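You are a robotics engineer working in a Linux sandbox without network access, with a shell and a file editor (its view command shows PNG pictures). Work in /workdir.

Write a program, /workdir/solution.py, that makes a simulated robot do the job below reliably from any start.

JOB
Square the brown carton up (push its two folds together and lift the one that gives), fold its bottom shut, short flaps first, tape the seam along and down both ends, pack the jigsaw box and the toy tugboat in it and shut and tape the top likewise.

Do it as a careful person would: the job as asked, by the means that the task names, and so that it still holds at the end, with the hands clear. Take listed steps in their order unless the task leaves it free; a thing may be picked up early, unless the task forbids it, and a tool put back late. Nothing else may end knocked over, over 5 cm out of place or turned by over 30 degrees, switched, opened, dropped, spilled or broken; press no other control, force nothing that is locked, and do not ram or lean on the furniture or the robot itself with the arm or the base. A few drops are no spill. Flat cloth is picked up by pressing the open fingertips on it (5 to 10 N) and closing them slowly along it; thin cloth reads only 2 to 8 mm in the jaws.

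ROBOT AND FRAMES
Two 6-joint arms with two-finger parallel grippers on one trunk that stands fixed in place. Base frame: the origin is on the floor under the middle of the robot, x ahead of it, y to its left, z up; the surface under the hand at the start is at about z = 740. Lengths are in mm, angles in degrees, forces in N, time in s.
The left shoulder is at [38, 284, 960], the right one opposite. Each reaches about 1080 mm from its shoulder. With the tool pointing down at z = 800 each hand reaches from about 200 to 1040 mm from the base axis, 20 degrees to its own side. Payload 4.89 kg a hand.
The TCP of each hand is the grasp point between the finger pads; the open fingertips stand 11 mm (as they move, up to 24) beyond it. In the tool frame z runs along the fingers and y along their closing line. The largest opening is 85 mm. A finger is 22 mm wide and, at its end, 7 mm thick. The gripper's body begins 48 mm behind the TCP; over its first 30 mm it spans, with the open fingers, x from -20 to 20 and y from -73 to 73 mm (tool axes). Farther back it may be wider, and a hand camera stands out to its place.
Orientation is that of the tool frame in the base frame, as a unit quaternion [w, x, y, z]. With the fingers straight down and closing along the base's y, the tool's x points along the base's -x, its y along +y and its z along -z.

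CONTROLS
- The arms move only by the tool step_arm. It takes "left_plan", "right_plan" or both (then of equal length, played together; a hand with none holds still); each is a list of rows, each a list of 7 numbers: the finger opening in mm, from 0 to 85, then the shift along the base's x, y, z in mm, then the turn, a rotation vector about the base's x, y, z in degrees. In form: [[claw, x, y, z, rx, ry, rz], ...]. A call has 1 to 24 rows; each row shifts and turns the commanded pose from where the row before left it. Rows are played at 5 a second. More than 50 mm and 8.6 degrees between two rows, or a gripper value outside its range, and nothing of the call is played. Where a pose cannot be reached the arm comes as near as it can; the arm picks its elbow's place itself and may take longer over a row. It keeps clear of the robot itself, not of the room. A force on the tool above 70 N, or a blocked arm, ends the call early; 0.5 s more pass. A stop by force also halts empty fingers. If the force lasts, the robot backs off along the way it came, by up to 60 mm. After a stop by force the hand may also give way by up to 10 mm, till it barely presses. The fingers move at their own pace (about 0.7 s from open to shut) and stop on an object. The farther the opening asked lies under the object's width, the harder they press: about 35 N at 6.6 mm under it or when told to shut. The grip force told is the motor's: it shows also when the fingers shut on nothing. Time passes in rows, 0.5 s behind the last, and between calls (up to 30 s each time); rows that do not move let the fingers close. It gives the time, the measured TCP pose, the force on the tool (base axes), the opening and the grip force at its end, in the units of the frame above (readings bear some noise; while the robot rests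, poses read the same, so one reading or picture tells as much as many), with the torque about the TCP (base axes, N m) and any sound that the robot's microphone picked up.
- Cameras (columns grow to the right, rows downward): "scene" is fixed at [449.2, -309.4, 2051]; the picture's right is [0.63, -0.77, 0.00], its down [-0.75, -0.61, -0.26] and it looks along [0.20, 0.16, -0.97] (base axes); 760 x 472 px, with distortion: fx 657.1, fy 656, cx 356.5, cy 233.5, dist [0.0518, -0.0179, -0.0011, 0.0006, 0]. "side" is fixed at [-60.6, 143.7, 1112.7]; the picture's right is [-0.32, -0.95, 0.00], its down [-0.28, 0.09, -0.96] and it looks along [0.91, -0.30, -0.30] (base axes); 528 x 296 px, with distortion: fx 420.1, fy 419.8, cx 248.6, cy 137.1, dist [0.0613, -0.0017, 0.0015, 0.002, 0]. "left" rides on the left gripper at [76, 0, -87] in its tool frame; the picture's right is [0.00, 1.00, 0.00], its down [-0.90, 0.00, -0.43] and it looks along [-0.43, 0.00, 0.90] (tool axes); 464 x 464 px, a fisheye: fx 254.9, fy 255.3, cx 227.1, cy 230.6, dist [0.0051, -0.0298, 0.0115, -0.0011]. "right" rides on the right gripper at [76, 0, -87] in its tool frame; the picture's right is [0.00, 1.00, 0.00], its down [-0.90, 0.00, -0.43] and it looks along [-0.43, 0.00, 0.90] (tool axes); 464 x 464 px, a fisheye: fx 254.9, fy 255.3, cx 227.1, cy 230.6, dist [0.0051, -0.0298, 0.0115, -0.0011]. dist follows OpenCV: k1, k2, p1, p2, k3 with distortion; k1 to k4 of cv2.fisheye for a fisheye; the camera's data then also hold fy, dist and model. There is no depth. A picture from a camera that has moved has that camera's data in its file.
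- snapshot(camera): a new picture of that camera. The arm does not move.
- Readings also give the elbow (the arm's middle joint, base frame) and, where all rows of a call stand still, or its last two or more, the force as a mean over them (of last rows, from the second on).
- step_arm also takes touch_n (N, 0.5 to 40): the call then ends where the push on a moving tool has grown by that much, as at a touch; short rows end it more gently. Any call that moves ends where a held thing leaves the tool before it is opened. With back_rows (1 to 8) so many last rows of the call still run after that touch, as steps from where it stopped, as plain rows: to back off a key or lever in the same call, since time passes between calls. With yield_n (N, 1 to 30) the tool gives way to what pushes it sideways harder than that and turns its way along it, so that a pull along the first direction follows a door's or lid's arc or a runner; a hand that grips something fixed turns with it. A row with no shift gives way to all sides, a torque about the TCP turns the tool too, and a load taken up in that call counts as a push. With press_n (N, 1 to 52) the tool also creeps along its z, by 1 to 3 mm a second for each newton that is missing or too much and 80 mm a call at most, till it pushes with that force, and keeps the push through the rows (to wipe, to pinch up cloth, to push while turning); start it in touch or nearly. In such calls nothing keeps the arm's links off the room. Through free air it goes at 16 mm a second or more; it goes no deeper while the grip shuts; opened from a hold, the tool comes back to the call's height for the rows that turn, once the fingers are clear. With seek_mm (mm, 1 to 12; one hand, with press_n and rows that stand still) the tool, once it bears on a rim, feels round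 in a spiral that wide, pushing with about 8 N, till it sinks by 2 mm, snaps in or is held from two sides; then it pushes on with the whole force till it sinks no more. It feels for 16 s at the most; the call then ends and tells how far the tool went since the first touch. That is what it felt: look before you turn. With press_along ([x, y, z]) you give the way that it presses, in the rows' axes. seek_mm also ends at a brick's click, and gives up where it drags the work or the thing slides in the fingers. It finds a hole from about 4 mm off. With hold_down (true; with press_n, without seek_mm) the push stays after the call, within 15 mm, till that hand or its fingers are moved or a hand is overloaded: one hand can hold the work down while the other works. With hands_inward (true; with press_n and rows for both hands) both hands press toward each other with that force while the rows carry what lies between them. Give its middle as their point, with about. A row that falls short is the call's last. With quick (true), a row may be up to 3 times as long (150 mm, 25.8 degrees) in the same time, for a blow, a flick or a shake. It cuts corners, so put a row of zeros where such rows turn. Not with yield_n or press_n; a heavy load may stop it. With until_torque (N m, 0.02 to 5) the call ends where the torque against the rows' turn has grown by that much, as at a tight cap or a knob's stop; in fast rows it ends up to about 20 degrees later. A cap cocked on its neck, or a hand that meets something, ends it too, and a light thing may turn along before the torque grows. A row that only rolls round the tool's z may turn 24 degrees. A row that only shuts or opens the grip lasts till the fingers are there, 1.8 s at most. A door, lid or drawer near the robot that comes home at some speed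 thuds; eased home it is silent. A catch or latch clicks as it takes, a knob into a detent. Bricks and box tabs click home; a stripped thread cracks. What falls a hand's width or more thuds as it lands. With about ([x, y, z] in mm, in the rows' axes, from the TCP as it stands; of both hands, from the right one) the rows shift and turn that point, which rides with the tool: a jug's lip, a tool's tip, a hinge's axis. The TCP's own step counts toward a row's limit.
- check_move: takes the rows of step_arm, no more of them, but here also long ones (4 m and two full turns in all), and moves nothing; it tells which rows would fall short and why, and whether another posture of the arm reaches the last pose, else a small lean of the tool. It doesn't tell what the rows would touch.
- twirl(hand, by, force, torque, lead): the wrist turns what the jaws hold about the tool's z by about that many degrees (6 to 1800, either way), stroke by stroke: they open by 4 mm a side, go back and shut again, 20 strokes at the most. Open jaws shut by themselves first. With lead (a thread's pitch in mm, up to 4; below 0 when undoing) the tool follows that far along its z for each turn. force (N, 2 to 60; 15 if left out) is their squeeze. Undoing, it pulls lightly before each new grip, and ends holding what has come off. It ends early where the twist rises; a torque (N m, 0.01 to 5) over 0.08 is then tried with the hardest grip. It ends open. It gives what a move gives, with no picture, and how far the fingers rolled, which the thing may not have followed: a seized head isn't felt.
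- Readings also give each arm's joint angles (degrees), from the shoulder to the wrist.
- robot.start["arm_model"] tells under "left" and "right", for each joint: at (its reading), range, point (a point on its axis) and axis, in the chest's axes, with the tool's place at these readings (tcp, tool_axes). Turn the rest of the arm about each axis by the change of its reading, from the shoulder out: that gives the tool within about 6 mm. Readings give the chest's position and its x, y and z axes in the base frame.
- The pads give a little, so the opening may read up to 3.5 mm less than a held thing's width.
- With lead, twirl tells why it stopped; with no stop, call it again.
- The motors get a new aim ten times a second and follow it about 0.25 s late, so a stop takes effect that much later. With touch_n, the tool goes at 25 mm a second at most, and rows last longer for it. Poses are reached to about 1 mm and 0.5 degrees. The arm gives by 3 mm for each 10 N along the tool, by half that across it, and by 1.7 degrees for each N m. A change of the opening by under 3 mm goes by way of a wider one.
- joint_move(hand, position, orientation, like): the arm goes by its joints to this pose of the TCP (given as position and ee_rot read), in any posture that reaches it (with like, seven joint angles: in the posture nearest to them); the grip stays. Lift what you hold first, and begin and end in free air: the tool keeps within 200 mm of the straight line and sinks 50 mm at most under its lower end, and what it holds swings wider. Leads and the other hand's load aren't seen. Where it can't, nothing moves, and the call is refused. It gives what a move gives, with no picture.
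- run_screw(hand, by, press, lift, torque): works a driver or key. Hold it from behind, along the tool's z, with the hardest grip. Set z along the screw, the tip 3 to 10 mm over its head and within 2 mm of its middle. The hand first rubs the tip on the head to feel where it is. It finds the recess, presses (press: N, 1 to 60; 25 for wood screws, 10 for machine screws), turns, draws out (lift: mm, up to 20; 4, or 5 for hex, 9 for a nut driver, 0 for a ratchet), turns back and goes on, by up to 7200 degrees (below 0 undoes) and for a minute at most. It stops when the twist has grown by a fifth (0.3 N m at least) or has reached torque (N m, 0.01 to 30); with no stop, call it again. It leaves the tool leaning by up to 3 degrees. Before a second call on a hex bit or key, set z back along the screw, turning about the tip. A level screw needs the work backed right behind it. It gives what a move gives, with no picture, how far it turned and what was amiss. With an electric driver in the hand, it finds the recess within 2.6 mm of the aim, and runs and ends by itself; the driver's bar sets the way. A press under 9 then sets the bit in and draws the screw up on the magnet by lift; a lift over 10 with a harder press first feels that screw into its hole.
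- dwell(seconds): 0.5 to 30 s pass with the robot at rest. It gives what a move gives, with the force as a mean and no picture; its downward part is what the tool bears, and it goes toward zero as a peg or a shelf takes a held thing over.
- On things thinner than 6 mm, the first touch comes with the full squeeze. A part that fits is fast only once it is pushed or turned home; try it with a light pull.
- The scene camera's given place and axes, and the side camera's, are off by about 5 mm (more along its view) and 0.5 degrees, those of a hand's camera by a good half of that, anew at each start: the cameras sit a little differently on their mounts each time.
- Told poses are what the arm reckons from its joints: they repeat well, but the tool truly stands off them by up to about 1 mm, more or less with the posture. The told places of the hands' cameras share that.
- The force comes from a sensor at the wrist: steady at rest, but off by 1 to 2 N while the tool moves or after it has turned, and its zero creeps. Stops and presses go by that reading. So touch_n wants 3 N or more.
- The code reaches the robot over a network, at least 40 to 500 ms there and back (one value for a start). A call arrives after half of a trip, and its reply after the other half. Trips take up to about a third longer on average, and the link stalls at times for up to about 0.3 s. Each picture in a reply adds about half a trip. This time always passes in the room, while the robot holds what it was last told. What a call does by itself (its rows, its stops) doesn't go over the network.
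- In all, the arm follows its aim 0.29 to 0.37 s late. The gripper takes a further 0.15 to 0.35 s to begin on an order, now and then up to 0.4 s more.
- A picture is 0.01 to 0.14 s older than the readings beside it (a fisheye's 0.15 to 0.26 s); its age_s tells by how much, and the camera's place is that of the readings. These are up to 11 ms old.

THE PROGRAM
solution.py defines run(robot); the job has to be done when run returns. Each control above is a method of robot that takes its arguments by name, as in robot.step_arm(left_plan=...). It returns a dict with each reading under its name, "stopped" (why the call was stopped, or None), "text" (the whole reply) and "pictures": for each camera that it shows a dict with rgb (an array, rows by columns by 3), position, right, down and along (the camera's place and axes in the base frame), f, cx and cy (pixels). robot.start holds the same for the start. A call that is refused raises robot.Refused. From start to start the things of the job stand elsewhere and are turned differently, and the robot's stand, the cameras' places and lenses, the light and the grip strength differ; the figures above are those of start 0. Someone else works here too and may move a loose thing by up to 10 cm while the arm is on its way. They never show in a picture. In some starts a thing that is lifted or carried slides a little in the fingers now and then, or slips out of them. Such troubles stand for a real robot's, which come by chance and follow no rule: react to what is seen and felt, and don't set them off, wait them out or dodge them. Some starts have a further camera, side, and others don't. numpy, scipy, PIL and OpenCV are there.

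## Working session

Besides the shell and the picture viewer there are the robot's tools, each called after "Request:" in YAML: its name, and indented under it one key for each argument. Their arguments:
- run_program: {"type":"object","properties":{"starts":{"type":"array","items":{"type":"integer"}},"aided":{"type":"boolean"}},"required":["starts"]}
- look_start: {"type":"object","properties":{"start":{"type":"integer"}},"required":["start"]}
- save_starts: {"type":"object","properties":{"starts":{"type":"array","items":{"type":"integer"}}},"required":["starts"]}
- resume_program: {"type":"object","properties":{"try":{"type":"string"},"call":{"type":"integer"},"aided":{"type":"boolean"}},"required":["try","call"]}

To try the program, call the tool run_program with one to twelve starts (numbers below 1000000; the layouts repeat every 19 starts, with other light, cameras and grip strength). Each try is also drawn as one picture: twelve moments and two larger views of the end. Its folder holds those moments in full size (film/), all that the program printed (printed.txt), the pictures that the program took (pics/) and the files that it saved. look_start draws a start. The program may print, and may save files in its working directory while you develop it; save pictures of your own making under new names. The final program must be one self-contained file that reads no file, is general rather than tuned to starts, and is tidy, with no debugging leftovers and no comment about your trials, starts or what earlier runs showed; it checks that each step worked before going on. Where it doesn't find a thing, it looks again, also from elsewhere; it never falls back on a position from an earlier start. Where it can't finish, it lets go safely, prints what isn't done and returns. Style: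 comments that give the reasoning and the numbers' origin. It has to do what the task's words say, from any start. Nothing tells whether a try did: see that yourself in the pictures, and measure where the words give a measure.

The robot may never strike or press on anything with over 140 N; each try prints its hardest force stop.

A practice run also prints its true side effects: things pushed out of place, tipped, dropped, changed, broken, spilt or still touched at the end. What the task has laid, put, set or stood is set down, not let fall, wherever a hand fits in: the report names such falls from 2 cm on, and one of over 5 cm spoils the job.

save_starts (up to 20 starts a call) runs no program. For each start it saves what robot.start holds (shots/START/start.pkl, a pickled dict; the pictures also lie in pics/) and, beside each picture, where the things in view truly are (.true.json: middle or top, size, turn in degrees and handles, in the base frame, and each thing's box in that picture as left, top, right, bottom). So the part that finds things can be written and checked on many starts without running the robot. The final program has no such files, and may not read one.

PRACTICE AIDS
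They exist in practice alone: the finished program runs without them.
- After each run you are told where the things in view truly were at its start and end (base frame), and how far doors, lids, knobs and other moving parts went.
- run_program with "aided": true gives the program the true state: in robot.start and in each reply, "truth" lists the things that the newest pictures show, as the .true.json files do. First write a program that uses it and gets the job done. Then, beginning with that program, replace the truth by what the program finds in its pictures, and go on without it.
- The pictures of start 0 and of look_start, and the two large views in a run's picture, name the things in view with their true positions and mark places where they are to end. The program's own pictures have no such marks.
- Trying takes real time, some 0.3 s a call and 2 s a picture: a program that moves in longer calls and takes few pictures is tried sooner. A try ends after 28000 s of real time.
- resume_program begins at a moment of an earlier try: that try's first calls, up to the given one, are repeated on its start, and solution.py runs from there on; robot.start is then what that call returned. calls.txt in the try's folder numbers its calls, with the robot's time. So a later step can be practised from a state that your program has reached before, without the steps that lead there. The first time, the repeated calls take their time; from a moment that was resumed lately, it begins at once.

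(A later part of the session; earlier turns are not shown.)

```bash
cd /workdir; cat src/p3_poses.py
```

```text
# ---------------------------------------------------------------- the hands' poses for each step
# A step is {hand: Aim}. These functions only describe poses, so that the planner can test the very
# poses that are run later.

GIVE = 0.35         # mm by which a fingertip yields sideways for each newton
SQUEEZE_GAP = 60    # two fingertips this far apart keep a fold or a wall from turning
FOLD_GAP = 25
# Heights of the long flaps' hinges: the carton stands first on its open top flaps, then on its bottom.
BOTTOM_UP, UPRIGHT = TABLE + 187, TABLE + 113
HOVER = 120.0               # from this high over its work a hand's camera sees all of it


def leaning(out, lean):
    """Fingers down, with the back of the hand and its camera leaning toward out."""
    return frame(-UP * cosd(lean) - out * sind(lean), out)


def touching(point, R, gap, edge=-1):
    """The pose that puts an edge of the fingertips (-1: the one away from the camera) at point."""
    return Aim(point - R @ [edge * FINGER_HALF_WIDTH, 0, tip_reach(gap)], R, gap)


def mirrored(left_side, make):
    """Both hands doing the same from opposite sides, so that the light carton isn't pushed away."""
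    return {'left': make(left_side), 'right': make(-left_side)}


def shifted(step, shift):
    return {hand: aim.plus(shift) for hand, aim in step.items()}


# Squaring. Seen from its open end the carton is a four-bar loop: front is the place of its front
# wall, opening the angle between that wall and the left one, tilt the right wall's slope.

def fold_span(opening):
    return np.sqrt(LONG_HINGES ** 2 + SHORT_HINGES ** 2 + 2 * LONG_HINGES * SHORT_HINGES * cosd(opening))


def level_tilt(opening):
    """The tilt that keeps the two folds about level, with the carton on one edge like a diamond."""
    level = np.degrees(np.arctan2(LONG_HINGES * sind(opening), SHORT_HINGES + LONG_HINGES * cosd(opening)))
    return level - max(0, opening - 90) / 5


def on_folds(front, opening, tilt, force=None, leans=(9, 18)):
    """Fingertips against the two folds, pressing with force.

    By default that is what the creases need to give (0.65 N m), but 36 N at most while they lie in line.
    """
    if force is None:
        lever = LONG_HINGES * SHORT_HINGES * sind(opening) / fold_span(opening) - BOARD
        force = min(36, 650 / max(lever, 1))
    hinge, u = front.at(LONG_HINGES / 2, 0, TABLE + BOARD), front.u
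    left = hinge + LONG_HINGES * (sind(opening - tilt) * UP - cosd(opening - tilt) * u)
    right = hinge + SHORT_HINGES * (sind(tilt) * UP + cosd(tilt) * u)
    press = unit(right - left) * force * GIVE
    # The more leaning right hand is also pushed up by the load, by a quarter as much.
    return {'left': touching(left + press, leaning(-u, leans[0]), SQUEEZE_GAP),
            'right': touching(right - press - UP * force * GIVE / 4, leaning(u, leans[1]), SQUEEZE_GAP)}


def beside_folds(front, away, height):
    flat = on_folds(front, 2, 0, 0, (9, 12))
    return {'left': flat['left'].plus(UP * (height - 8) - front.u * away),
            'right': flat['right'].plus(UP * height + front.u * away)}


OVERBEND = 126      # the creases spring back by 60 degrees, less when held; they stop dead at 135
LANDED = 80         # about where they come to rest after that


def landing(front):
    """From the diamond, roll the carton onto its front wall while the creases still push back."""
    steps = [on_folds(front, a, level_tilt(a), 2) for a in (114, 104)]
    return steps + [on_folds(front, a, tilt, 2, (lean, 18))
                    for a, tilt, lean in ((97, 66, 11), (93, 72, 13), (89, 78, 15), (85, 84, 17))]


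def leaving_folds(front):
    """The right hand follows its fold while the creases relax, then both go up and out."""
    left = landing(front)[-1]['left']
    right = [on_folds(front, a, a, 0)['right'].plus(front.u * (85 - a) * 0.7) for a in (76, 64)]
    return [{'right': right[0]}, {'right': right[1]},
            {'left': left.plus(UP * 5 - front.u * 15), 'right': right[1].plus(front.u * 10)},
            {'left': left.plus(UP * 190 - front.u * 30), 'right': right[1].plus(UP * 60 + front.u * 10)}]


def front_of(middle, opening):
    """The place of the front wall, from that of the lying carton's middle."""
    return middle.moved(-SHORT_HINGES / 2 * cosd(opening))


def pinching(box, opening, pitch, camera_side, gap):
    """Both hands 22 mm deep on the upright short flaps of the carton that stands bottom up."""
    wall = heading(box.yaw + opening)
    R = frame(-UP * cosd(pitch) - wall * sind(pitch), wall * camera_side)
    return mirrored(-box.u, lambda out: Aim(box.at(z=BOTTOM_UP + FLAP - 22) + out * LONG_HINGES / 2
                                            + cross(wall, UP) * (out @ box.u) * BOARD / 2, R, gap))


# A crease springs back by 60 to 70 degrees, less when it has been held. The short flaps have to stay
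# down within a few degrees of level, or the long ones jam on their edges.
OVERFOLD = 154
Fold = namedtuple('Fold', 'long left_side sways')
SWAYS = [(0, 0), (8, 0), (14, 0), (22, 0), (8, 8), (14, 8), (14, 14), (22, 14), (22, 22)]


def on_flaps(box, hinge, fold, angle, outward=False):
    """Fingertips on two opposite flaps, where these stand at angle (0 is upright, 90 shut).

    The hands lean apart so as not to meet. A sway leans both toward the robot for more reach, but
    brings the wrists together, so there is one for open flaps and one for shut ones. The fingertips
    stroke down the flaps as they go, which holds the light carton down on the table.
    """
    axis, half, lean = (box.v, HALF_WIDE, 25) if fold.long else (box.u, HALF_LONG, 8)
    middle = box.at(z=hinge if fold.long else hinge - SHORT_HINGE_DROP)
    radius = np.interp(abs(angle), (0, 60, 100, 150), (62, 43, 43, 43) if fold.long else (64, 46, 46, 54))
    sway = np.interp(angle, (-20, 60), fold.sways)

    def make(out):
        R = leaning(out, lean - sway if out[0] > 0 else lean + sway / 4)
        face = (cosd(angle) * out + sind(angle) * UP) * (-1 if outward else 1)
        point = middle + out * half + radius * (cosd(angle) * UP - sind(angle) * out)
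        # The edge that touches the flap is to be equally high on both hands, however they lean.
        point += UP * R[2, 0] * FINGER_HALF_WIDTH * max(cosd(angle), 0) * (-1 if outward else 1)
        return touching(point + face * (BOARD / 2 + FINGER_HALF_WIDTH * abs(face @ R[:, 0])), R, FOLD_GAP, 0)
    return mirrored(fold.left_side * axis, make)


def outside_flaps(box, hinge, fold):
    """Where folding begins: the long top flaps have been spread for packing, the others are upright."""
    return on_flaps(box, hinge, fold, -48 if fold.long and hinge == UPRIGHT else -18)


def backed(step, mm):
    return {hand: aim.back(mm) for hand, aim in step.items()}


def across_seam(box, hinge):
    """The open left hand with a fingertip on each long flap, near the end where the tape finishes."""
    return touching(box.at(-85, 0, hinge + 2), leaning(-box.u, 20), 85, 1)


def beside_seam(box, hinge, swing):
    """The left hand on the flap that the gun has taped down already, out of the gun's way."""
    return touching(box.at(40, 58, hinge + 2), leaning(heading(box.yaw + 90 + swing), 30), FOLD_GAP, 1)


# The gun is held by its handle, just behind the roll, with the hand leaning 45 degrees toward the
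# handle's end: that reaches farthest, and the hand's camera sees the roller.
GUN_GRIP = Aim(np.array([-50.0, -17.0, 2.0]), frame(np.array([1.0, 0, -1]), np.array([1.0, 0, 0])), 55)
GUN_BALLS = np.array([(*GUN_HUB, 58), (100, -35, 0, 26), (*GUN_ROLLER, 16), (-100, -17, 0, 18), (-138, -17, 0, 18)])
GUN_LOAD = np.column_stack([(GUN_BALLS[:, :3] - GUN_GRIP.p) @ GUN_GRIP.R, GUN_BALLS[:, 3]])
ROLLER_RADIUS = 12.0


def on_gun(gun):
    return gun.pose(GUN_GRIP.plus(UP * GUN_MIDDLE))


def gun_axes(box, pitch):
    """The gun's axes when it is drawn along -u, its handle leaning that way by pitch."""
    nose = box.u * sind(pitch) - UP * cosd(pitch)
    return np.array([nose, cross(-box.v, nose), -box.v]).T


def holding_gun(box, roller, pitch):
    axes = gun_axes(box, pitch)
    return Aim(roller + axes @ (GUN_GRIP.p - GUN_ROLLER), axes @ GUN_GRIP.R, 0)


def rolling(box, hinge, u, height, pitch):
    """The roller's middle at u along the seam and at height over the shut flaps."""
    return holding_gun(box, box.at(u, 0, hinge + 2 + height), pitch)


END = HALF_LONG + BOARD / 2 + ROLLER_RADIUS     # u of the roller's middle on an end wall
TAIL = 53.0                                     # how far down each end the tape goes
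HAND_OVER = 60.0                                # u of the roller when the left hand changes place

Clamp = namedtuple('Clamp', 'long left_side first last')


def clamping(box, middle, clamp, pitch, extra):
    """Fingertips on two opposite walls, extra mm off them, pitched about the line between them."""
    axis, half = (box.v, HALF_WIDE) if clamp.long else (box.u, HALF_LONG)
    axis = axis * clamp.left_side
    down = rot(axis, pitch) @ -UP
    # Leaning out by 32 degrees keeps the hands' bodies off the walls and the flaps.
    return mirrored(axis, lambda out: touching(middle + out * (half + BOARD / 2 + extra),
                                               frame(down * cosd(32) - out * sind(32), out), SQUEEZE_GAP))


def tipping_heights(clamp):
    """Height of the walls' middle bottom up, on its side and upright, and while it turns."""
    side = HALF_LONG if clamp.long else HALF_WIDE
    return (TABLE + HALF_TUBE, TABLE + side + BOARD / 2, TABLE + HALF_WALL + 1,
            TABLE + np.hypot(side, HALF_TUBE) + 14)


def on_its_side(clamp):
    """The carton with its bottom shut, after the first quarter turn from bottom up."""
    axis = np.array([0, 1.0, 0]) if clamp.long else np.array([1.0, 0, 0])
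    turn = rot(axis * clamp.left_side, clamp.last - clamp.first)
    return Shape([part @ turn.T + UP * (tipping_heights(clamp)[1] - TABLE) for part in panels(90, (90, 90))], 'card', 360)


# Each thing as an obstacle; the boat's block leaves room for its cabin when it lies on its side.
BLOCKS = {'carton': FLAT_CARTON.parts, 'gun': GUN_BLOCKS, 'jigsaw box': TOYS['jigsaw box'][0].parts,
          'toy tugboat': [cuboid(both(54), both(23), (0, 46))]}
FOOTPRINTS = {name: np.vstack([cuboid(*np.linspace(block.min(0), block.max(0), 7).T[:2], (10,)) for block in blocks])
              for name, blocks in BLOCKS.items()}
# The toys lie across the carton, side by side. Their u in it leaves room for a finger between them,
# for the hand's knuckles at the ends, and for the short flaps to swing past.
TOY_PLACES = {'jigsaw box': 25.0, 'toy tugboat': -46.0}
TOY_GRIP_U = {'jigsaw box': 0.0, 'toy tugboat': 6.0}    # at the middle, or where the hull is widest
BOX_FLOOR = 8.0


def toy_grip(flip, tilt=-14.0):
    """Fingertips 6 mm over the table, so that a toy may slide a good way before it is lost.

    flip tells toward which end the camera is. With the camera's side tilted up by 14 degrees, the
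    hand has about 10 mm to spare toward either long flap when the toy is on the carton's floor.
    """
    along = heading(0) * flip
    return Aim(UP * (26 + max(0, abs(tilt) - 14) / 8), rot(cross(UP, along), tilt) @ frame(-UP, along), 81)


def on_toy(name, place, flip):
    return place.moved(TOY_GRIP_U[name]).pose(toy_grip(flip))


def into_box(name, box, hand, flip):
    """The toy over the flaps, even if it hangs 50 mm low, and on the carton's floor."""
    inside = {hand: box.moved(TOY_PLACES[name], 0, 90).pose(toy_grip(flip)).plus(UP * BOX_FLOOR).opened(0)}
    return [shifted(inside, UP * 235), inside]


# Ways to drag a thing over the table: a step in its own frame, and whether the fingers pinch it.
# If not, the fingertips press on its top; rubber grips better than the table does.
Hold = namedtuple('Hold', 'step pinch')


def pressing_on(point, gap, lean, out, edge):
    """Leaning toward out, with the camera on the upper side (edge -1) or on the lower one."""
    return touching(point, frame(-UP * cosd(lean) - out * sind(lean), out * edge), gap, edge)


def either_hand(aims, pinch):
    return [Hold({hand: aim}, pinch) for aim in aims for hand in HANDS]


def presses(point, gap, leans, ahead=0):
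    """With one hand, leaning any way, so many mm from the point toward that side."""
    return either_hand([pressing_on(point + out * ahead, gap, lean, out, edge)
                        for edge in (-1, 1) for lean in leans for out in map(heading, range(0, 360, 10))], False)


TOY_PINCHES = either_hand([toy_grip(flip, tilt) for tilt in (30, -30, 45, 58) for flip in (1, -1)], True)
# The flat carton rests on its corners, so it takes two hands, far apart, to turn it.
HOLDS = {'carton': [Hold({hand: pressing_on(np.array([u, v, 0]) * side + UP * 10, FOLD_GAP, lean,
                                            heading(toward - 30 * side), edge)
                          for hand, side in zip(HANDS, (1, -1))}, False)
                    for lean, edge in product((15, 30, 45), (-1, 1)) for toward in range(0, 360, 20)
                    for u, v in ((-130, 0), (-110, 90), (-110, -90), (0, 110), (0, -110), (110, 90), (110, -90), (130, 0))],
         'gun': either_hand([Aim(np.array([u, GUN_GRIP.p[1], GUN_MIDDLE + 3]), rot(heading(90), -10) @ GUN_GRIP.R, 55)
                             for u in (-100, -130, -148)], True) + presses(GUN_HUB + UP * 2 * GUN_MIDDLE, 34, (55,), 17),
         'jigsaw box': TOY_PINCHES + presses(UP * 40, 30, (30, 45, 60)),
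         'toy tugboat': TOY_PINCHES}


def holding(place, hold):
    return {hand: place.pose(aim) for hand, aim in hold.step.items()}


def dragging(start, goal, hold):
    return [holding(start.toward(goal, k), hold) for k in np.linspace(0, 1, 5)]


def hovering(step):
    """Where the hand's camera sees what the fingers are about to touch."""
    return {hand: aim.opened(85).back(90).plus(UP * 35) for hand, aim in step.items()}


def looking(target, eye, roll):
    """The pose that has the hand's camera at eye, looking at target, its picture's top toward roll.

    The camera is tipped 25.5 degrees toward the fingers, which fill the picture's bottom third, so
    the target is put 12 degrees above the middle.
    """
    sight = frame(target - eye, roll)
    R = rot(sight[:, 1], 25.5 - 12) @ sight
    return Aim(eye - R @ HAND_CAMERA, R, 85)


# ---------------------------------------------------------------- choosing where and how to work

class Planner:
    """Picks, for each step, the way of doing it that leaves the arms most room."""

    def __init__(self, room):
        self.room = room

    def squaring(self, front):
        steps = [beside_folds(front, 14, HOVER), beside_folds(front, 14, 0)]
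        return self.room.margin(steps + [on_folds(front, a, level_tilt(a)) for a in (15, 70, OVERBEND)])

    def taking_gun(self, gun):
        grip = {'right': on_gun(gun)}
        return self.room.margin([hovering(grip), grip, shifted(grip, UP * 80)], ignore=('gun',))

    def taking_toy(self, name, place, hands):
        """(margin, (hand, which way round))"""
        def steps(way):
            grip = {way[0]: on_toy(name, place, way[1])}
            return [hovering(grip), grip, shifted(grip, UP * 80)]
        return self.room.best(product(hands, (1, -1)), steps, ignore=(name,))

    def packing(self, name, box, hand, **kw):
        """(margin, which way round)"""
        return self.room.best((1, -1), lambda flip: into_box(name, box, hand, flip), ignore=('carton', name), **kw)

    def slides_freely(self, name, start, goal):
        """Whether a thing stays clear of the others on its way, with its middle part on the table."""
        def room(share):
            place = start.toward(goal, share)
            return min(self.room.gap(place.points(FOOTPRINTS[name]), ignore=(name,)) - 12,
                       self.room.inside(place.points(FOOTPRINTS[name] * 0.65)))
        return room(1) > min(0, room(0) + 5) and all(room(k) >= min(0, room(0)) for k in (0.25, 0.5, 0.75))

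    def drag(self, name, start, goal):
        """(place, hold) to drag a thing from start to goal, or as far toward it as one hold serves.

        One hand that merely presses can't turn a thing, so turns are made first, while other holds reach.
        """
        shares = ((1, 1), (0.6, 1), (0.3, 1), (0, 1), (0.6, 0.6), (0, 0.6), (0.3, 0.3), (1, 0), (0.6, 0), (0.35, 0), (0.2, 0))
        for share, turn in shares:
            end = start.toward(goal, share)._replace(yaw=start.toward(goal, turn).yaw)
            turning = abs(end.yaw - start.yaw) > 4

            def steps(hold):
                path = dragging(start, end, hold)
                return [hovering(path[0]), path[0], path[2], path[4], hovering(path[4])]
            if (turning or end.distance(start) > 8) and self.slides_freely(name, start, end):
                holds = [hold for hold in HOLDS[name] if hold.pinch or len(hold.step) == 2 or not turning]
                hold = self.room.best(holds, steps, enough=15, floor=0, ignore=(name,))[1]
                if hold:
                    return end, hold
        raise Failed(f'there is no way to drag the {name}')

    def nearer(self, name, start, room_at):
        """The least move of a thing that gives room to work on it: room_at(place) tells how much."""
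        moves = sorted(product(range(-200, 201, 20), range(-200, 201, 20), (0, -10, 10, -20, 20, -40, 40, -60, 60)),
                       key=lambda move: np.hypot(move[0], move[1]) + 2 * abs(move[2]))
        for wanted, move in product((20, 5), moves):
            goal = start.moved(*move)
            if self.slides_freely(name, start, goal) and room_at(goal) > wanted:
                return goal
        raise Failed(f"the {name} can't be brought within reach")

    def flaps(self, box, hinge, long, **kw):
        def steps(fold):
            outside = outside_flaps(box, hinge, fold)
            angles = (30, 90) if long else (30, 80, 110, OVERFOLD)
            return [backed(outside, 65), outside] + [on_flaps(box, hinge, fold, angle) for angle in angles]
        return self.room.best([Fold(long, side, sways) for sways in SWAYS for side in (1, -1)], steps, **kw)

    def taping(self, box, hinge, **kw):
        def steps(swing):
            first, second = across_seam(box, hinge), beside_seam(box, hinge, swing)
            return [{'right': rolling(box, hinge, END + 18, -TAIL, 5)},
                    {'left': first, 'right': rolling(box, hinge, END + 18, 30, 8)},
                    {'right': rolling(box, hinge, HAND_OVER, ROLLER_RADIUS, 30)},
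                    {'left': first.plus(UP * 25)}, {'left': second.plus(UP * 30)}, {'left': second},
                    {'right': rolling(box, hinge, -END, 0, 42)},
                    {'right': rolling(box, hinge, -END, -TAIL, 48)}]
        return self.room.best((0, 30, 55), steps, loads={'right': GUN_LOAD}, **kw)

    def tipping(self, box, clamps, stages, **kw):
        """The clamp to tip the carton with; stages are indices into its tipping_heights."""
        def steps(clamp):
            heights = tipping_heights(clamp)
            poses = [(heights[3], 0, 0)]
            for first, last in zip(stages, stages[1:]):
                poses += [(heights[last] + 60, clamp.last, 50), (heights[last], clamp.last, 35),
                          (heights[first] + 130, clamp.first, 35), (heights[first], clamp.first, 35)]
            return [clamping(box, box.at(z=z), clamp, pitch, extra) for z, pitch, extra in poses]
        return self.room.best(clamps, steps, **kw)

    def standing(self, middle, **kw):
        """From lying to bottom up: the bottom flaps point along -v."""
        return self.tipping(middle, [Clamp(False, -1, -pitch, 90 - pitch) for pitch in (45, 57, 68, 33)], (1, 0), **kw)

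    def turning_over(self, box, **kw):
        clamps = [Clamp(long, side, way * first, way * (first - 90))
                  for first in (45, 60, 72, 86) for way in (-1, 1) for long in (True, False) for side in (1, -1)]
        return self.tipping(box, clamps, (0, 1, 2), **kw)

    def carrying(self, box, spot, **kw):
        def steps(way):
            first, last = pinching(box, 90, *way, 50), pinching(spot, 90, *way, 50)
            return [backed(first, 90), first, shifted(first, UP * 65), shifted(last, UP * 65), last]
        return self.room.best(product((0, -15, 15, -30, 30), (1, -1)), steps, **kw)

    def footing(self, place, half_u, half_v):
        """How far a footprint is from other things, and the points that take load from the table's edges."""
        grid = cuboid(np.linspace(-half_u, half_u, 7), np.linspace(-half_v, half_v, 7), (15,))
        loaded = 0.77 * np.array([(half_u, 0, 0), (-half_u, 0, 0), (0, half_v, 0), (0, -half_v, 0)])
        return min(self.room.gap(place.points(grid), ignore=('carton',)) - 10, self.room.inside(place.points(loaded)) - 8)

    def spot_margin(self, box, floor):
        """The least room over all the work on a carton that stands at box."""
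        tests = (lambda **kw: self.taping(box, UPRIGHT, ignore=('carton', *TOYS), **kw),
                 lambda **kw: self.taping(box, BOTTOM_UP, **kw),
                 lambda **kw: self.flaps(box, BOTTOM_UP, False, **kw),
                 lambda **kw: self.flaps(box, BOTTOM_UP, True, **kw),
                 lambda **kw: self.flaps(box, UPRIGHT, True, **kw),
                 lambda **kw: self.turning_over(box, **kw),
                 lambda **kw: max((self.packing('jigsaw box', box, hand, **kw) for hand in HANDS), key=lambda way: way[0]))
        least = self.footing(box, HALF_LONG + 2, HALF_WIDE + 2)
        for test in tests:
            if least <= floor:
                break
            least = min(least, test(enough=min(least, 30), floor=floor)[0])
        return least

    def work_spots(self, around):
        """Places for the standing carton, roomiest first.

        The seam has to point roughly at the robot: the gun is drawn toward it, from nearly the right
        arm's full reach to where the elbow is folded.
        """
        spots = []
        for fine in (1, 2):     # in a tight place, search again on a finer grid
            for x, y, yaw in product(range(600, 790, 20 // fine), range(-210, 211, 35), range(-40, 21, 10 // fine)):
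                box = Place(x, around.y + y, yaw)
                floor = max([0] + [margin - 12 for margin, _ in spots])
                margin = self.spot_margin(box, floor)
                if margin > floor:
                    spots.append((min(margin, 30), box))
            if any(margin > 12 for margin, _ in spots):
                break
        return sorted(spots, key=lambda spot: (-round(spot[0] / 4), spot[1].distance(around)))

    def landing_for(self, front, spot):
        """(margin, place of the front wall) to lay the opened carton down, on its way to spot."""
        top = (0, None)
        shifts = sorted(product(range(-200, 201, 40), repeat=2), key=lambda d: np.hypot(*d))
        for (dx, dy), yaw in product(shifts, (-62, -75, -90)):
            place = Place(front.x + dx, front.y + dy, yaw)
            middle = place.moved(SHORT_HINGES / 2 * cosd(LANDED))
            margin = self.footing(middle, HALF_LONG + 20, HALF_TUBE)
            if margin > top[0]:
                diamond = on_folds(place, OVERBEND, level_tilt(OVERBEND))
                halfway = on_folds(front.toward(place, 0.5), OVERBEND, level_tilt(OVERBEND))
                steps = [shifted(halfway, UP * 50), shifted(diamond, UP * 50), landing(place)[-1], leaving_folds(place)[-1]]
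                margin = min(margin, self.room.margin(steps, floor=top[0]))
            if margin > top[0]:
                margin = min(margin, self.standing(middle, floor=top[0])[0])
            if margin > top[0]:
                margin = min(margin, self.carrying(middle, spot, floor=top[0])[0])
            if margin > top[0]:
                top = (margin, place)
            if top[0] >= 22:
                break
        return top
```

```bash
cd /workdir; cat src/p4_arms.py; cat src/p1_geom.py
```

```text
# ---------------------------------------------------------------- moving the arms

# Out of the scene camera's way and high over everything on the table.
PARKED = {'left': Aim(np.array([400.0, 400.0, 1130.0]), frame(-UP, heading(180)), 85),
          'right': Aim(np.array([380.0, -560.0, 1130.0]), frame(-UP, heading(180)), 85)}


def turn_between(first, second):
    return Rotation.from_matrix(second @ first.T).as_rotvec(degrees=True)


class Arms:
    """The robot's two arms: absolute moves, collision-free travel, forces and pictures."""

    def __init__(self, robot, room):
        self.robot, self.room = robot, room
        self.reading = robot.start
        self.aims = {hand: self.pose(hand) for hand in HANDS}   # where the hands are meant to be
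        self.told = dict(self.aims)                             # what the robot's next rows start from
        self.loads = {}     # for each hand that holds something, that thing as balls
        self.sounds = []
        self.camera_errors = {}
        self.random = np.random.RandomState(0)

    def pose(self, hand):
        w, x, y, z = self.reading[hand + '_ee_rot']
        return Aim(np.array(self.reading[hand + '_position'], float), Rotation.from_quat([x, y, z, w]).as_matrix(),
                   float(np.clip(self.reading[hand + '_finger_gap'], 0, 85)))

    def force(self, hand):
        return np.array(self.reading[hand + '_wrist_force'], float)

    def joints(self, hand):
        return np.delete(np.array(self.reading[hand + '_joint angles'], float), 2)  # the third isn't there

    def balls(self, hand, q=None, gap=None):
        return balls(hand, self.joints(hand) if q is None else q, self.pose(hand).gap if gap is None else gap,
                     self.loads.get(hand, NO_LOAD))

    def _call(self, control, **arguments):
        try:
            reply = getattr(self.robot, control)(**arguments)
        except self.robot.Refused as refusal:
            raise Failed(f'the robot refused a call ({refusal})') from None
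        self.sounds += re.findall(r'heard: ([^\n]*)', reply['text'])
        return reply

    def view(self, camera):
        picture = self._call('snapshot', camera=camera)['pictures'][camera]
        view = View(picture, [self.balls(hand)[:FIRST_FINGER + 6] for hand in HANDS])
        view.correct(self.camera_errors.get(camera, np.zeros(6)))
        return view

    def wait(self, seconds):
        self.reading = self._call('dwell', seconds=seconds)

    def _rows(self, steps, stride):
        """Cut steps into the ends of rows, for every hand that has to move."""
        displaced = [hand for hand in HANDS if self.told[hand] is not self.aims[hand]]
        here = {hand: self.told[hand] for hand in HANDS if hand in displaced or any(hand in step for step in steps)}
        rows = []
        for step in steps:
            goal = {hand: step.get(hand, self.aims[hand]) for hand in here}
            self.aims.update(goal)
            turns = {hand: turn_between(here[hand].R, goal[hand].R) for hand in here}
            count = int(np.ceil(max(max(norm(goal[hand].p - here[hand].p) / stride, norm(turns[hand]) / 8, 1e-6)
                                    for hand in here)))
            for k in np.arange(1, count) / count:
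                rows.append({hand: Aim(here[hand].p + k * (goal[hand].p - here[hand].p),
                                       Rotation.from_rotvec(k * turns[hand], degrees=True).as_matrix() @ here[hand].R,
                                       goal[hand].gap) for hand in here})
            rows.append(goal)
            here = goal
        return rows

    def move(self, *steps, stride=45.0, touch=None, settle=0):
        """Go through the steps in straight lines, stride mm a row.

        With touch, stop where a hand meets that force, and tell whether one did. settle adds still
        rows, after which the forces read true and a picture is sharp.
        """
        rows = self._rows(steps, stride)
        rows += rows[-1:] * settle
        for _ in range(len(rows) // 24 + 6):
            if not rows:
                return False
            chunk, rows = rows[:24], rows[24:]
            ends = {hand: [self.told[hand]] + [row[hand] for row in chunk] for hand in chunk[0]}
            plans = {hand + '_plan': [[float(b.gap), *map(float, b.p - a.p), *map(float, turn_between(a.R, b.R))]
                                      for a, b in zip(line, line[1:])] for hand, line in ends.items()}
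            self.reading = self._call('step_arm', **plans, **({'touch_n': touch} if touch else {}))
            self.told.update(chunk[-1])
            text = self.reading['text']
            if not self.reading['stopped'] and not re.search('short by|out of reach', text):
                continue
            # A stop makes the robot forget both hands' aims, and with them any pressing.
            for hand in HANDS if self.reading['stopped'] else chunk[0]:
                self.told[hand] = self.pose(hand)._replace(gap=self.told[hand].gap)
            stop = re.search(r'stopped in row (\d+) \((\w+) hand\): ([^;\n]*)', text)
            row, stopper, why = (min(int(stop[1]), len(chunk)), stop[2], stop[3]) if stop else (0, None, '')
            if 'held thing left' in why and stopper not in self.loads:
                # This is also told when open fingers merely stop pressing on something: go on.
                rows = self._rows(chunk[row - 1:] + rows, max(stride, 20) * 1.05)
                continue
            self.aims.update({hand: self.told[hand] for hand in HANDS if any(hand in step for step in steps)})
            if 'held thing left' in why:
                raise Failed(f'the {stopper} hand lost what it held')
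            if 'as much as was asked' in why:
                return True
            raise Failed('an arm was stopped: ' + (why or 'it would not go all the way'))
        if rows:
            raise Failed('a move was stopped again and again')
        return False

    def nudge(self, shifts, **options):
        return self.move({hand: self.aims[hand].plus(shift) for hand, shift in shifts.items()}, **options)

    def set_gap(self, gap, *hands):
        self.move({hand: self.aims[hand].opened(gap) for hand in hands})

    def tare(self):
        """The forces now. The sensors' zeros shift by up to 10 N as the hands turn."""
        self.wait(0.5)
        return {hand: self.force(hand) for hand in HANDS}

    def give_up_aims(self):
        """From here on, move from where the hands really are."""
        self.wait(0.5)
        self.aims = {hand: self.pose(hand)._replace(gap=self.aims[hand].gap) for hand in HANDS}

    def _room_at(self, joints, gaps, ignore):
        arms = {hand: self.balls(hand, joints[hand], gaps.get(hand)) for hand in HANDS}
        return min([self.room.clearance(arms[hand], ignore) for hand in gaps] + [apart(*arms.values()) + 10])

    @staticmethod
    def _between(waypoints):
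        """Joint angles in small steps along straight lines through the waypoints."""
        for a, b in zip(waypoints, waypoints[1:]):
            # Weighted by how far each joint moves or turns the hand, so that a step fits in one row.
            count = int(max(np.abs(b[hand] - a[hand]) @ [.3, .3, .25, .13, .13, .12] for hand in HANDS)) + 1
            for k in np.arange(1, count + 1) / count:
                yield {hand: a[hand] + k * (b[hand] - a[hand]) for hand in HANDS}

    def _route(self, start, goals, ignore, tries):
        """Waypoints from the joint angles start to the goals that keep clear of everything, or None."""
        end = {**start, **{hand: inverse(hand, aim) for hand, aim in goals.items()}}
        gaps = {hand: max(aim.gap, self.pose(hand).gap) for hand, aim in goals.items()}
        last = self._room_at(end, gaps, ignore)
        need = min(20, self._room_at(start, gaps, ignore), last) - 2

        def changed(joints, change):
            return {hand: np.clip(q + change * (hand in goals), JOINT_MIN, JOINT_MAX) for hand, q in joints.items()}
        # Leaning the upper arm back lifts the hand; after that, try detours at random.
        lift = np.array([0, -1, 0, 0, 0, 0])
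        detours = [[]] + [[changed(start, lift * a), changed(end, lift * b)] for a, b in product((0, 8, 16, 30), repeat=2)][1:]
        halfway = {hand: (start[hand] + end[hand]) / 2 for hand in HANDS}
        detours += [[changed(start, lift * self.random.uniform(0, 15)),
                     changed(halfway, lift * 12 + self.random.normal(0, 18, 6)),
                     changed(end, lift * self.random.uniform(0, 15))] for _ in range(tries)]
        for detour in detours if last > -5 else []:
            waypoints = [start, *detour, end]
            if all(self._room_at(joints, gaps, ignore) >= need for joints in self._between(waypoints)):
                return waypoints
        return None

    def travel(self, goals, ignore=(), settle=1):
        """Take the hands through free air to the goals ({hand: Aim}), together or else one by one."""
        if any(inverse(hand, aim) is None for hand, aim in goals.items()):
            raise Failed('a place is out of reach')
        orders = [[goals]]
        if len(goals) == 2:
            for first in HANDS:
                second = OTHER[first]
                orders += [[{first: goals[first]}, {second: goals[second]}],
                           [{second: PARKED[second].opened(goals[second].gap)}, {first: goals[first]}, {second: goals[second]}]]
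        for tries, order in product((0, 60), sorted(orders, key=len)):
            waypoints = [{hand: self.joints(hand) for hand in HANDS}]
            for leg in order:
                route = self._route(waypoints[-1], leg, ignore, tries)
                if route is None:
                    break
                waypoints += route[1:]
            else:
                steps = [{hand: Aim(*forward(hand, joints[hand])[:2], aim.gap) for hand, aim in goals.items()}
                         for joints in self._between(waypoints)]
                self.move(*steps[:-1], goals, stride=48, settle=settle)
                return
        raise Failed('found no free way for the arms')

    def park(self, *hands):
        goals = {hand: PARKED[hand].opened(0 if hand in self.loads else 85) for hand in hands
                 if norm(self.pose(hand).p - PARKED[hand].p) > 5}
        if goals:
            self.travel(goals, settle=0)
"""Square up a flat carton, shut and tape its bottom, pack two toys, shut and tape its top.

Lengths are in mm, angles in degrees, forces in N, all in the robot's base frame. The sizes of the
carton, the toys, the tape gun and the leaflet are those of the things themselves; where they lie
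is always taken from the cameras.
"""
import re
from collections import namedtuple
from itertools import product

import cv2
import numpy as np
from scipy.spatial.transform import Rotation

UP = np.array([0.0, 0.0, 1.0])
TABLE = 740.0
HANDS = ('left', 'right')
OTHER = {'left': 'right', 'right': 'left'}


class Failed(Exception):
    """A step could not be done; the message says which."""


# ---------------------------------------------------------------- geometry

def sind(deg):
    return np.sin(np.radians(deg))


def cosd(deg):
    return np.cos(np.radians(deg))


def wrap(deg, period=360):
    return (deg + period / 2) % period - period / 2


def norm(v):
    return float(np.sqrt(np.dot(v, v)))


def unit(v):
    return np.asarray(v, float) / norm(v)


def cross(a, b):
    """Same as np.cross for two vectors, but many times faster, which the planner needs."""
    return np.array([a[1] * b[2] - a[2] * b[1], a[2] * b[0] - a[0] * b[2], a[0] * b[1] - a[1] * b[0]])


def heading(deg):
    return np.array([cosd(deg), sind(deg), 0.0])


def rot(axis, deg):
    x, y, z = unit(axis)
    k = np.array([[0, -z, y], [z, 0, -x], [-y, x, 0]])
    return np.eye(3) + sind(deg) * k + (1 - cosd(deg)) * k @ k


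def frame(z, x):
    """Axes (as columns) with the given z and an x as near as can be to the given one."""
    z = unit(z)
    x = unit(x - z * (x @ z))
    return np.array([x, cross(z, x), z]).T


class Place(namedtuple('Place', 'x y yaw')):
    """Where a thing is on the table. Its own axes are u (along yaw), v (to the left of u) and up."""

    @property
    def u(self):
        return heading(self.yaw)

    @property
    def v(self):
        return heading(self.yaw + 90)

    def at(self, u=0.0, v=0.0, z=TABLE):
        return np.array([self.x, self.y, z]) + u * self.u + v * self.v

    def points(self, local):
        """Base coordinates of points given as (u, v, height over the table)."""
        return self.at() + np.asarray(local, float) @ rot(UP, self.yaw).T

    def pose(self, aim):
        """The same for a hand's pose."""
        return aim._replace(p=self.points(aim.p), R=rot(UP, self.yaw) @ aim.R)

    def moved(self, u=0.0, v=0.0, turn=0.0):
        return Place(*self.at(u, v)[:2], self.yaw + turn)

    def toward(self, other, share):
        return Place(*(np.array(self) + share * (np.array(other) - np.array(self))))

    def distance(self, other):
        return norm(self.at() - other.at())


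class Aim(namedtuple('Aim', 'p R gap')):
    """A pose of the TCP with a finger opening."""

    def plus(self, shift):
        return self._replace(p=self.p + shift)

    def back(self, mm):
        return self.plus(-mm * self.R[:, 2])

    def opened(self, gap):
        return self._replace(gap=gap)


def cuboid(u, v, z):
    """Corners of a block that spans the three given ranges."""
    return np.array(list(product(u, v, z)), float)


def both(half):
    return -half, half


# ---------------------------------------------------------------- the arms

# Link lengths as robot.start["arm_model"] gives them. The joints are, in order: base, shoulder,
# elbow and the wrist's pitch, yaw and roll. Beyond about 157 the elbow brings the wrist against
# the upper arm, and the wrist's yaw brings the hand against the forearm; near 0 the wrist locks.
UPPER_ARM, FOREARM, WRIST_TO_TCP = 425.0, 392.0, 242.0
JOINT_MIN = np.array([-170, -95, 2, -66, 10, -175])
JOINT_MAX = np.array([170, 112, 157, 273, 155, 175])
HAND_CAMERA = np.array([76.0, 0.0, -87.0])
FINGER_HALF_WIDTH = 10.5


def tip_reach(gap):
    """How far the fingertips stand beyond the TCP; they move forward as they close."""
    return np.interp(gap, [0, 25, 60, 85], [24, 22, 18.5, 11])


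def arm_base(hand):
    side = 1 if hand == 'right' else -1
    return side, np.array([60.0, -420.0 * side, 960.0])


def forward(hand, q):
    """TCP position, tool axes and the arm's joints (shoulder to wrist centre) for joint angles q."""
    side, base = arm_base(hand)
    out, left = heading(side * q[0]), heading(side * q[0] + 90)
    inward = side * left
    pitch = q[1] + q[2] - q[3]
    upper = UPPER_ARM * (out * sind(q[1]) + UP * cosd(q[1]))
    elbow = base + 7 * inward + upper
    wrist1 = elbow + FOREARM * (out * sind(q[1] + q[2]) + UP * cosd(q[1] + q[2]))
    wrist2 = wrist1 + 127 * inward
    link = out * cosd(pitch) - UP * sind(pitch)
    z = inward * cosd(q[4]) - cross(link, left) * sind(q[4])
    x = -link * cosd(q[5]) + side * cross(link, z) * sind(q[5])
    wrist = wrist2 + 100 * link
    shoulder = base + 138 * inward
    chain = np.array([shoulder, shoulder + upper, elbow, wrist1, wrist2, wrist])
    return wrist + WRIST_TO_TCP * z, np.array([x, cross(z, x), z]).T, chain


def inverse(hand, aim):
    """Joint angles for a pose, in the elbow-up posture that the arms start in; None if too far."""
    side, base = arm_base(hand)
    x, z = aim.R[:, 0], aim.R[:, 2]
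    d = aim.p - WRIST_TO_TCP * z - base
    radius = np.hypot(d[0], d[1])
    if radius < 140:
        return None
    swing = np.degrees(np.arctan2(d[1], d[0]) - side * np.arcsin(134 / radius))
    out, left = heading(swing), heading(swing + 90)
    link = unit(cross(z, left) + 1e-9)
    far, high = (d - 100 * link) @ out, (d - 100 * link)[2]
    bend = (far ** 2 + high ** 2 - UPPER_ARM ** 2 - FOREARM ** 2) / (2 * UPPER_ARM * FOREARM)
    if abs(bend) > 1:
        return None
    elbow = np.degrees(np.arccos(bend))
    shoulder = np.degrees(np.arctan2(far, high)
                          - np.arctan2(FOREARM * sind(elbow), UPPER_ARM + FOREARM * bend))
    pitch = np.degrees(np.arctan2(-link[2], link @ out))
    return np.array([side * swing, shoulder, elbow, wrap(shoulder + elbow - pitch - 104) + 104,
                     np.degrees(np.arccos(np.clip(side * z @ left, -1, 1))),
                     np.degrees(np.arctan2(side * x @ cross(link, z), -x @ link))])


def joint_room(q):
    """How far the joints are from their ends and the arm from full stretch, as a length."""
    span = np.sqrt(UPPER_ARM ** 2 + FOREARM ** 2 + 2 * UPPER_ARM * FOREARM * cosd(q[2]))
    return min(3 * np.minimum(q - JOINT_MIN, JOINT_MAX - q).min(), 1.5 * (UPPER_ARM + FOREARM - span - 3))


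# The arm as a row of balls: (place along the chain of joints, radius) ...
ARM_BALLS = np.array([(0, 62), (.2, 56), (.4, 56), (.6, 56), (.8, 56), (1, 60), (2, 60), (2.2, 46),
                      (2.4, 44), (2.6, 44), (2.8, 44), (3, 48), (3.5, 44), (4, 46), (4.5, 44), (5, 46)])
ARM_WEIGHTS = np.maximum(0, 1 - np.abs(ARM_BALLS[:, :1] - np.arange(6)))
# ... and the hand likewise (tool x, y, z, radius): its body, its camera and its knuckles.
HAND_BALLS = np.array([(0, 0, -200, 48), (0, 0, -160, 50), (0, 0, -122, 50), (50, 0, -104, 22),
                       (75, 0, -94, 22), (0, -52, -64, 21), (0, 0, -66, 22), (0, 52, -64, 21)], float)
UPPER, LOWER, OUTER = slice(0, 5), slice(7, None), slice(13, None)
FIRST_FINGER = len(ARM_BALLS) + len(HAND_BALLS)
NO_LOAD = np.zeros((0, 4))


def balls(hand, q, gap, load=NO_LOAD):
    """The arm as balls (x, y, z, radius), ending with the fingers and with what they carry."""
    p, R, chain = forward(hand, q)
    fingers = [(0, s * (gap / 2 + out), z, r) for s in (-1, 1)
               for out, z, r in ((4, tip_reach(gap) - 8, 9), (8, -8, 12), (17, -32, 14))]
    tool = np.vstack([HAND_BALLS, fingers, load])
    return np.vstack([np.column_stack([ARM_WEIGHTS @ chain, ARM_BALLS[:, 1]]),
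                      np.column_stack([p + tool[:, :3] @ R.T, tool[:, 3]])])


def apart(a, b):
    """The least distance between two sets of balls."""
    d = a[:, None, :3] - b[None, :, :3]
    return (np.sqrt((d * d).sum(2)) - a[:, None, 3] - b[None, :, 3]).min()


class Room:
    """What stands on the table, as upright blocks, and the table's edges."""

    def __init__(self):
        self.blocks = {}
        self.edges = []     # (inward normal, offset): normal . point - offset is > 0 on the table

    def put(self, name, place, *blocks):
        """Enter a thing; each block is a set of corners in the thing's own frame."""
        self.blocks[name] = [(place.points((b.min(0) + b.max(0)) / 2), rot(UP, place.yaw), np.ptp(b, axis=0) / 2)
                             for b in blocks]

    def shift(self, by, but):
        """Move everything that has been entered, but for one thing."""
        for name in set(self.blocks) - {but}:
            self.blocks[name] = [(centre + by, axes, half) for centre, axes, half in self.blocks[name]]

    def remove(self, name):
        self.blocks.pop(name, None)

    def with_thing(self, name, place, *blocks):
        """The room as it would be with one thing somewhere else."""
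        room = Room()
        room.blocks, room.edges = dict(self.blocks), self.edges
        room.put(name, place, *blocks)
        return room

    def gap(self, points, radii=0.0, ignore=()):
        """The least distance from these points (or balls) to any thing."""
        least = 1e3
        for name, blocks in self.blocks.items():
            if name not in ignore:
                for centre, axes, half in blocks:
                    d = np.maximum(np.abs((points - centre) @ axes) - half, 0)
                    least = min(least, (np.sqrt((d * d).sum(1)) - radii).min())
        return least

    def inside(self, points):
        """How far the outermost of these points is inside the table's edges."""
        return min([(points @ normal - offset).min() for normal, offset in self.edges], default=1e3)

    def clearance(self, arm, ignore=(), at_work=False):
        """An arm's distance to the table, the things, its own upper arm and the robot's column.

        At work the fingers and their load are meant to come down to the table.
        """
        lower = arm[LOWER]
        high = arm[LOWER.start:FIRST_FINGER] if at_work else lower
        return min((high[:, 2] - high[:, 3]).min() - TABLE,
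                   self.gap(lower[:, :3], lower[:, 3], ignore),
                   apart(arm[OUTER], arm[UPPER]),
                   (np.hypot(lower[:, 0], lower[:, 1]) - lower[:, 3]).min() - 45)

    def margin(self, steps, ignore=('carton',), loads=None, floor=-1e3):
        """The least room, of any kind, along a list of steps ({hand: Aim}); under 0 it can't be done.

        Gives up as soon as the result is known to be under floor.
        """
        least, joints, arms = 1e3, {}, {}
        for step in steps:
            for hand, aim in step.items():
                q = inverse(hand, aim)
                if q is None or abs(q[5] - joints.get(hand, q)[5]) > 150:     # the roll can't wrap round
                    return -1e3
                joints[hand] = q
                arms[hand] = balls(hand, q, aim.gap, (loads or {}).get(hand, NO_LOAD))
                least = min(least, joint_room(q), self.clearance(arms[hand], ignore, at_work=True))
            if len(arms) == 2:
                # The arms' places are known far better than the things', so less room will do here.
                least = min(least, 3 * (apart(arms['left'], arms['right']) - 2))
            if least < floor:
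                break
        return least

    def best(self, options, steps_of, enough=25, floor=-1e3, **kw):
        """(margin, option) for the first option with enough room, else for the one with the most."""
        top = (floor, None)
        for option in options:
            margin = self.margin(steps_of(option), floor=top[0], **kw)
            if margin > top[0]:
                top = (margin, option)
            if margin >= enough:
                break
        return top
```

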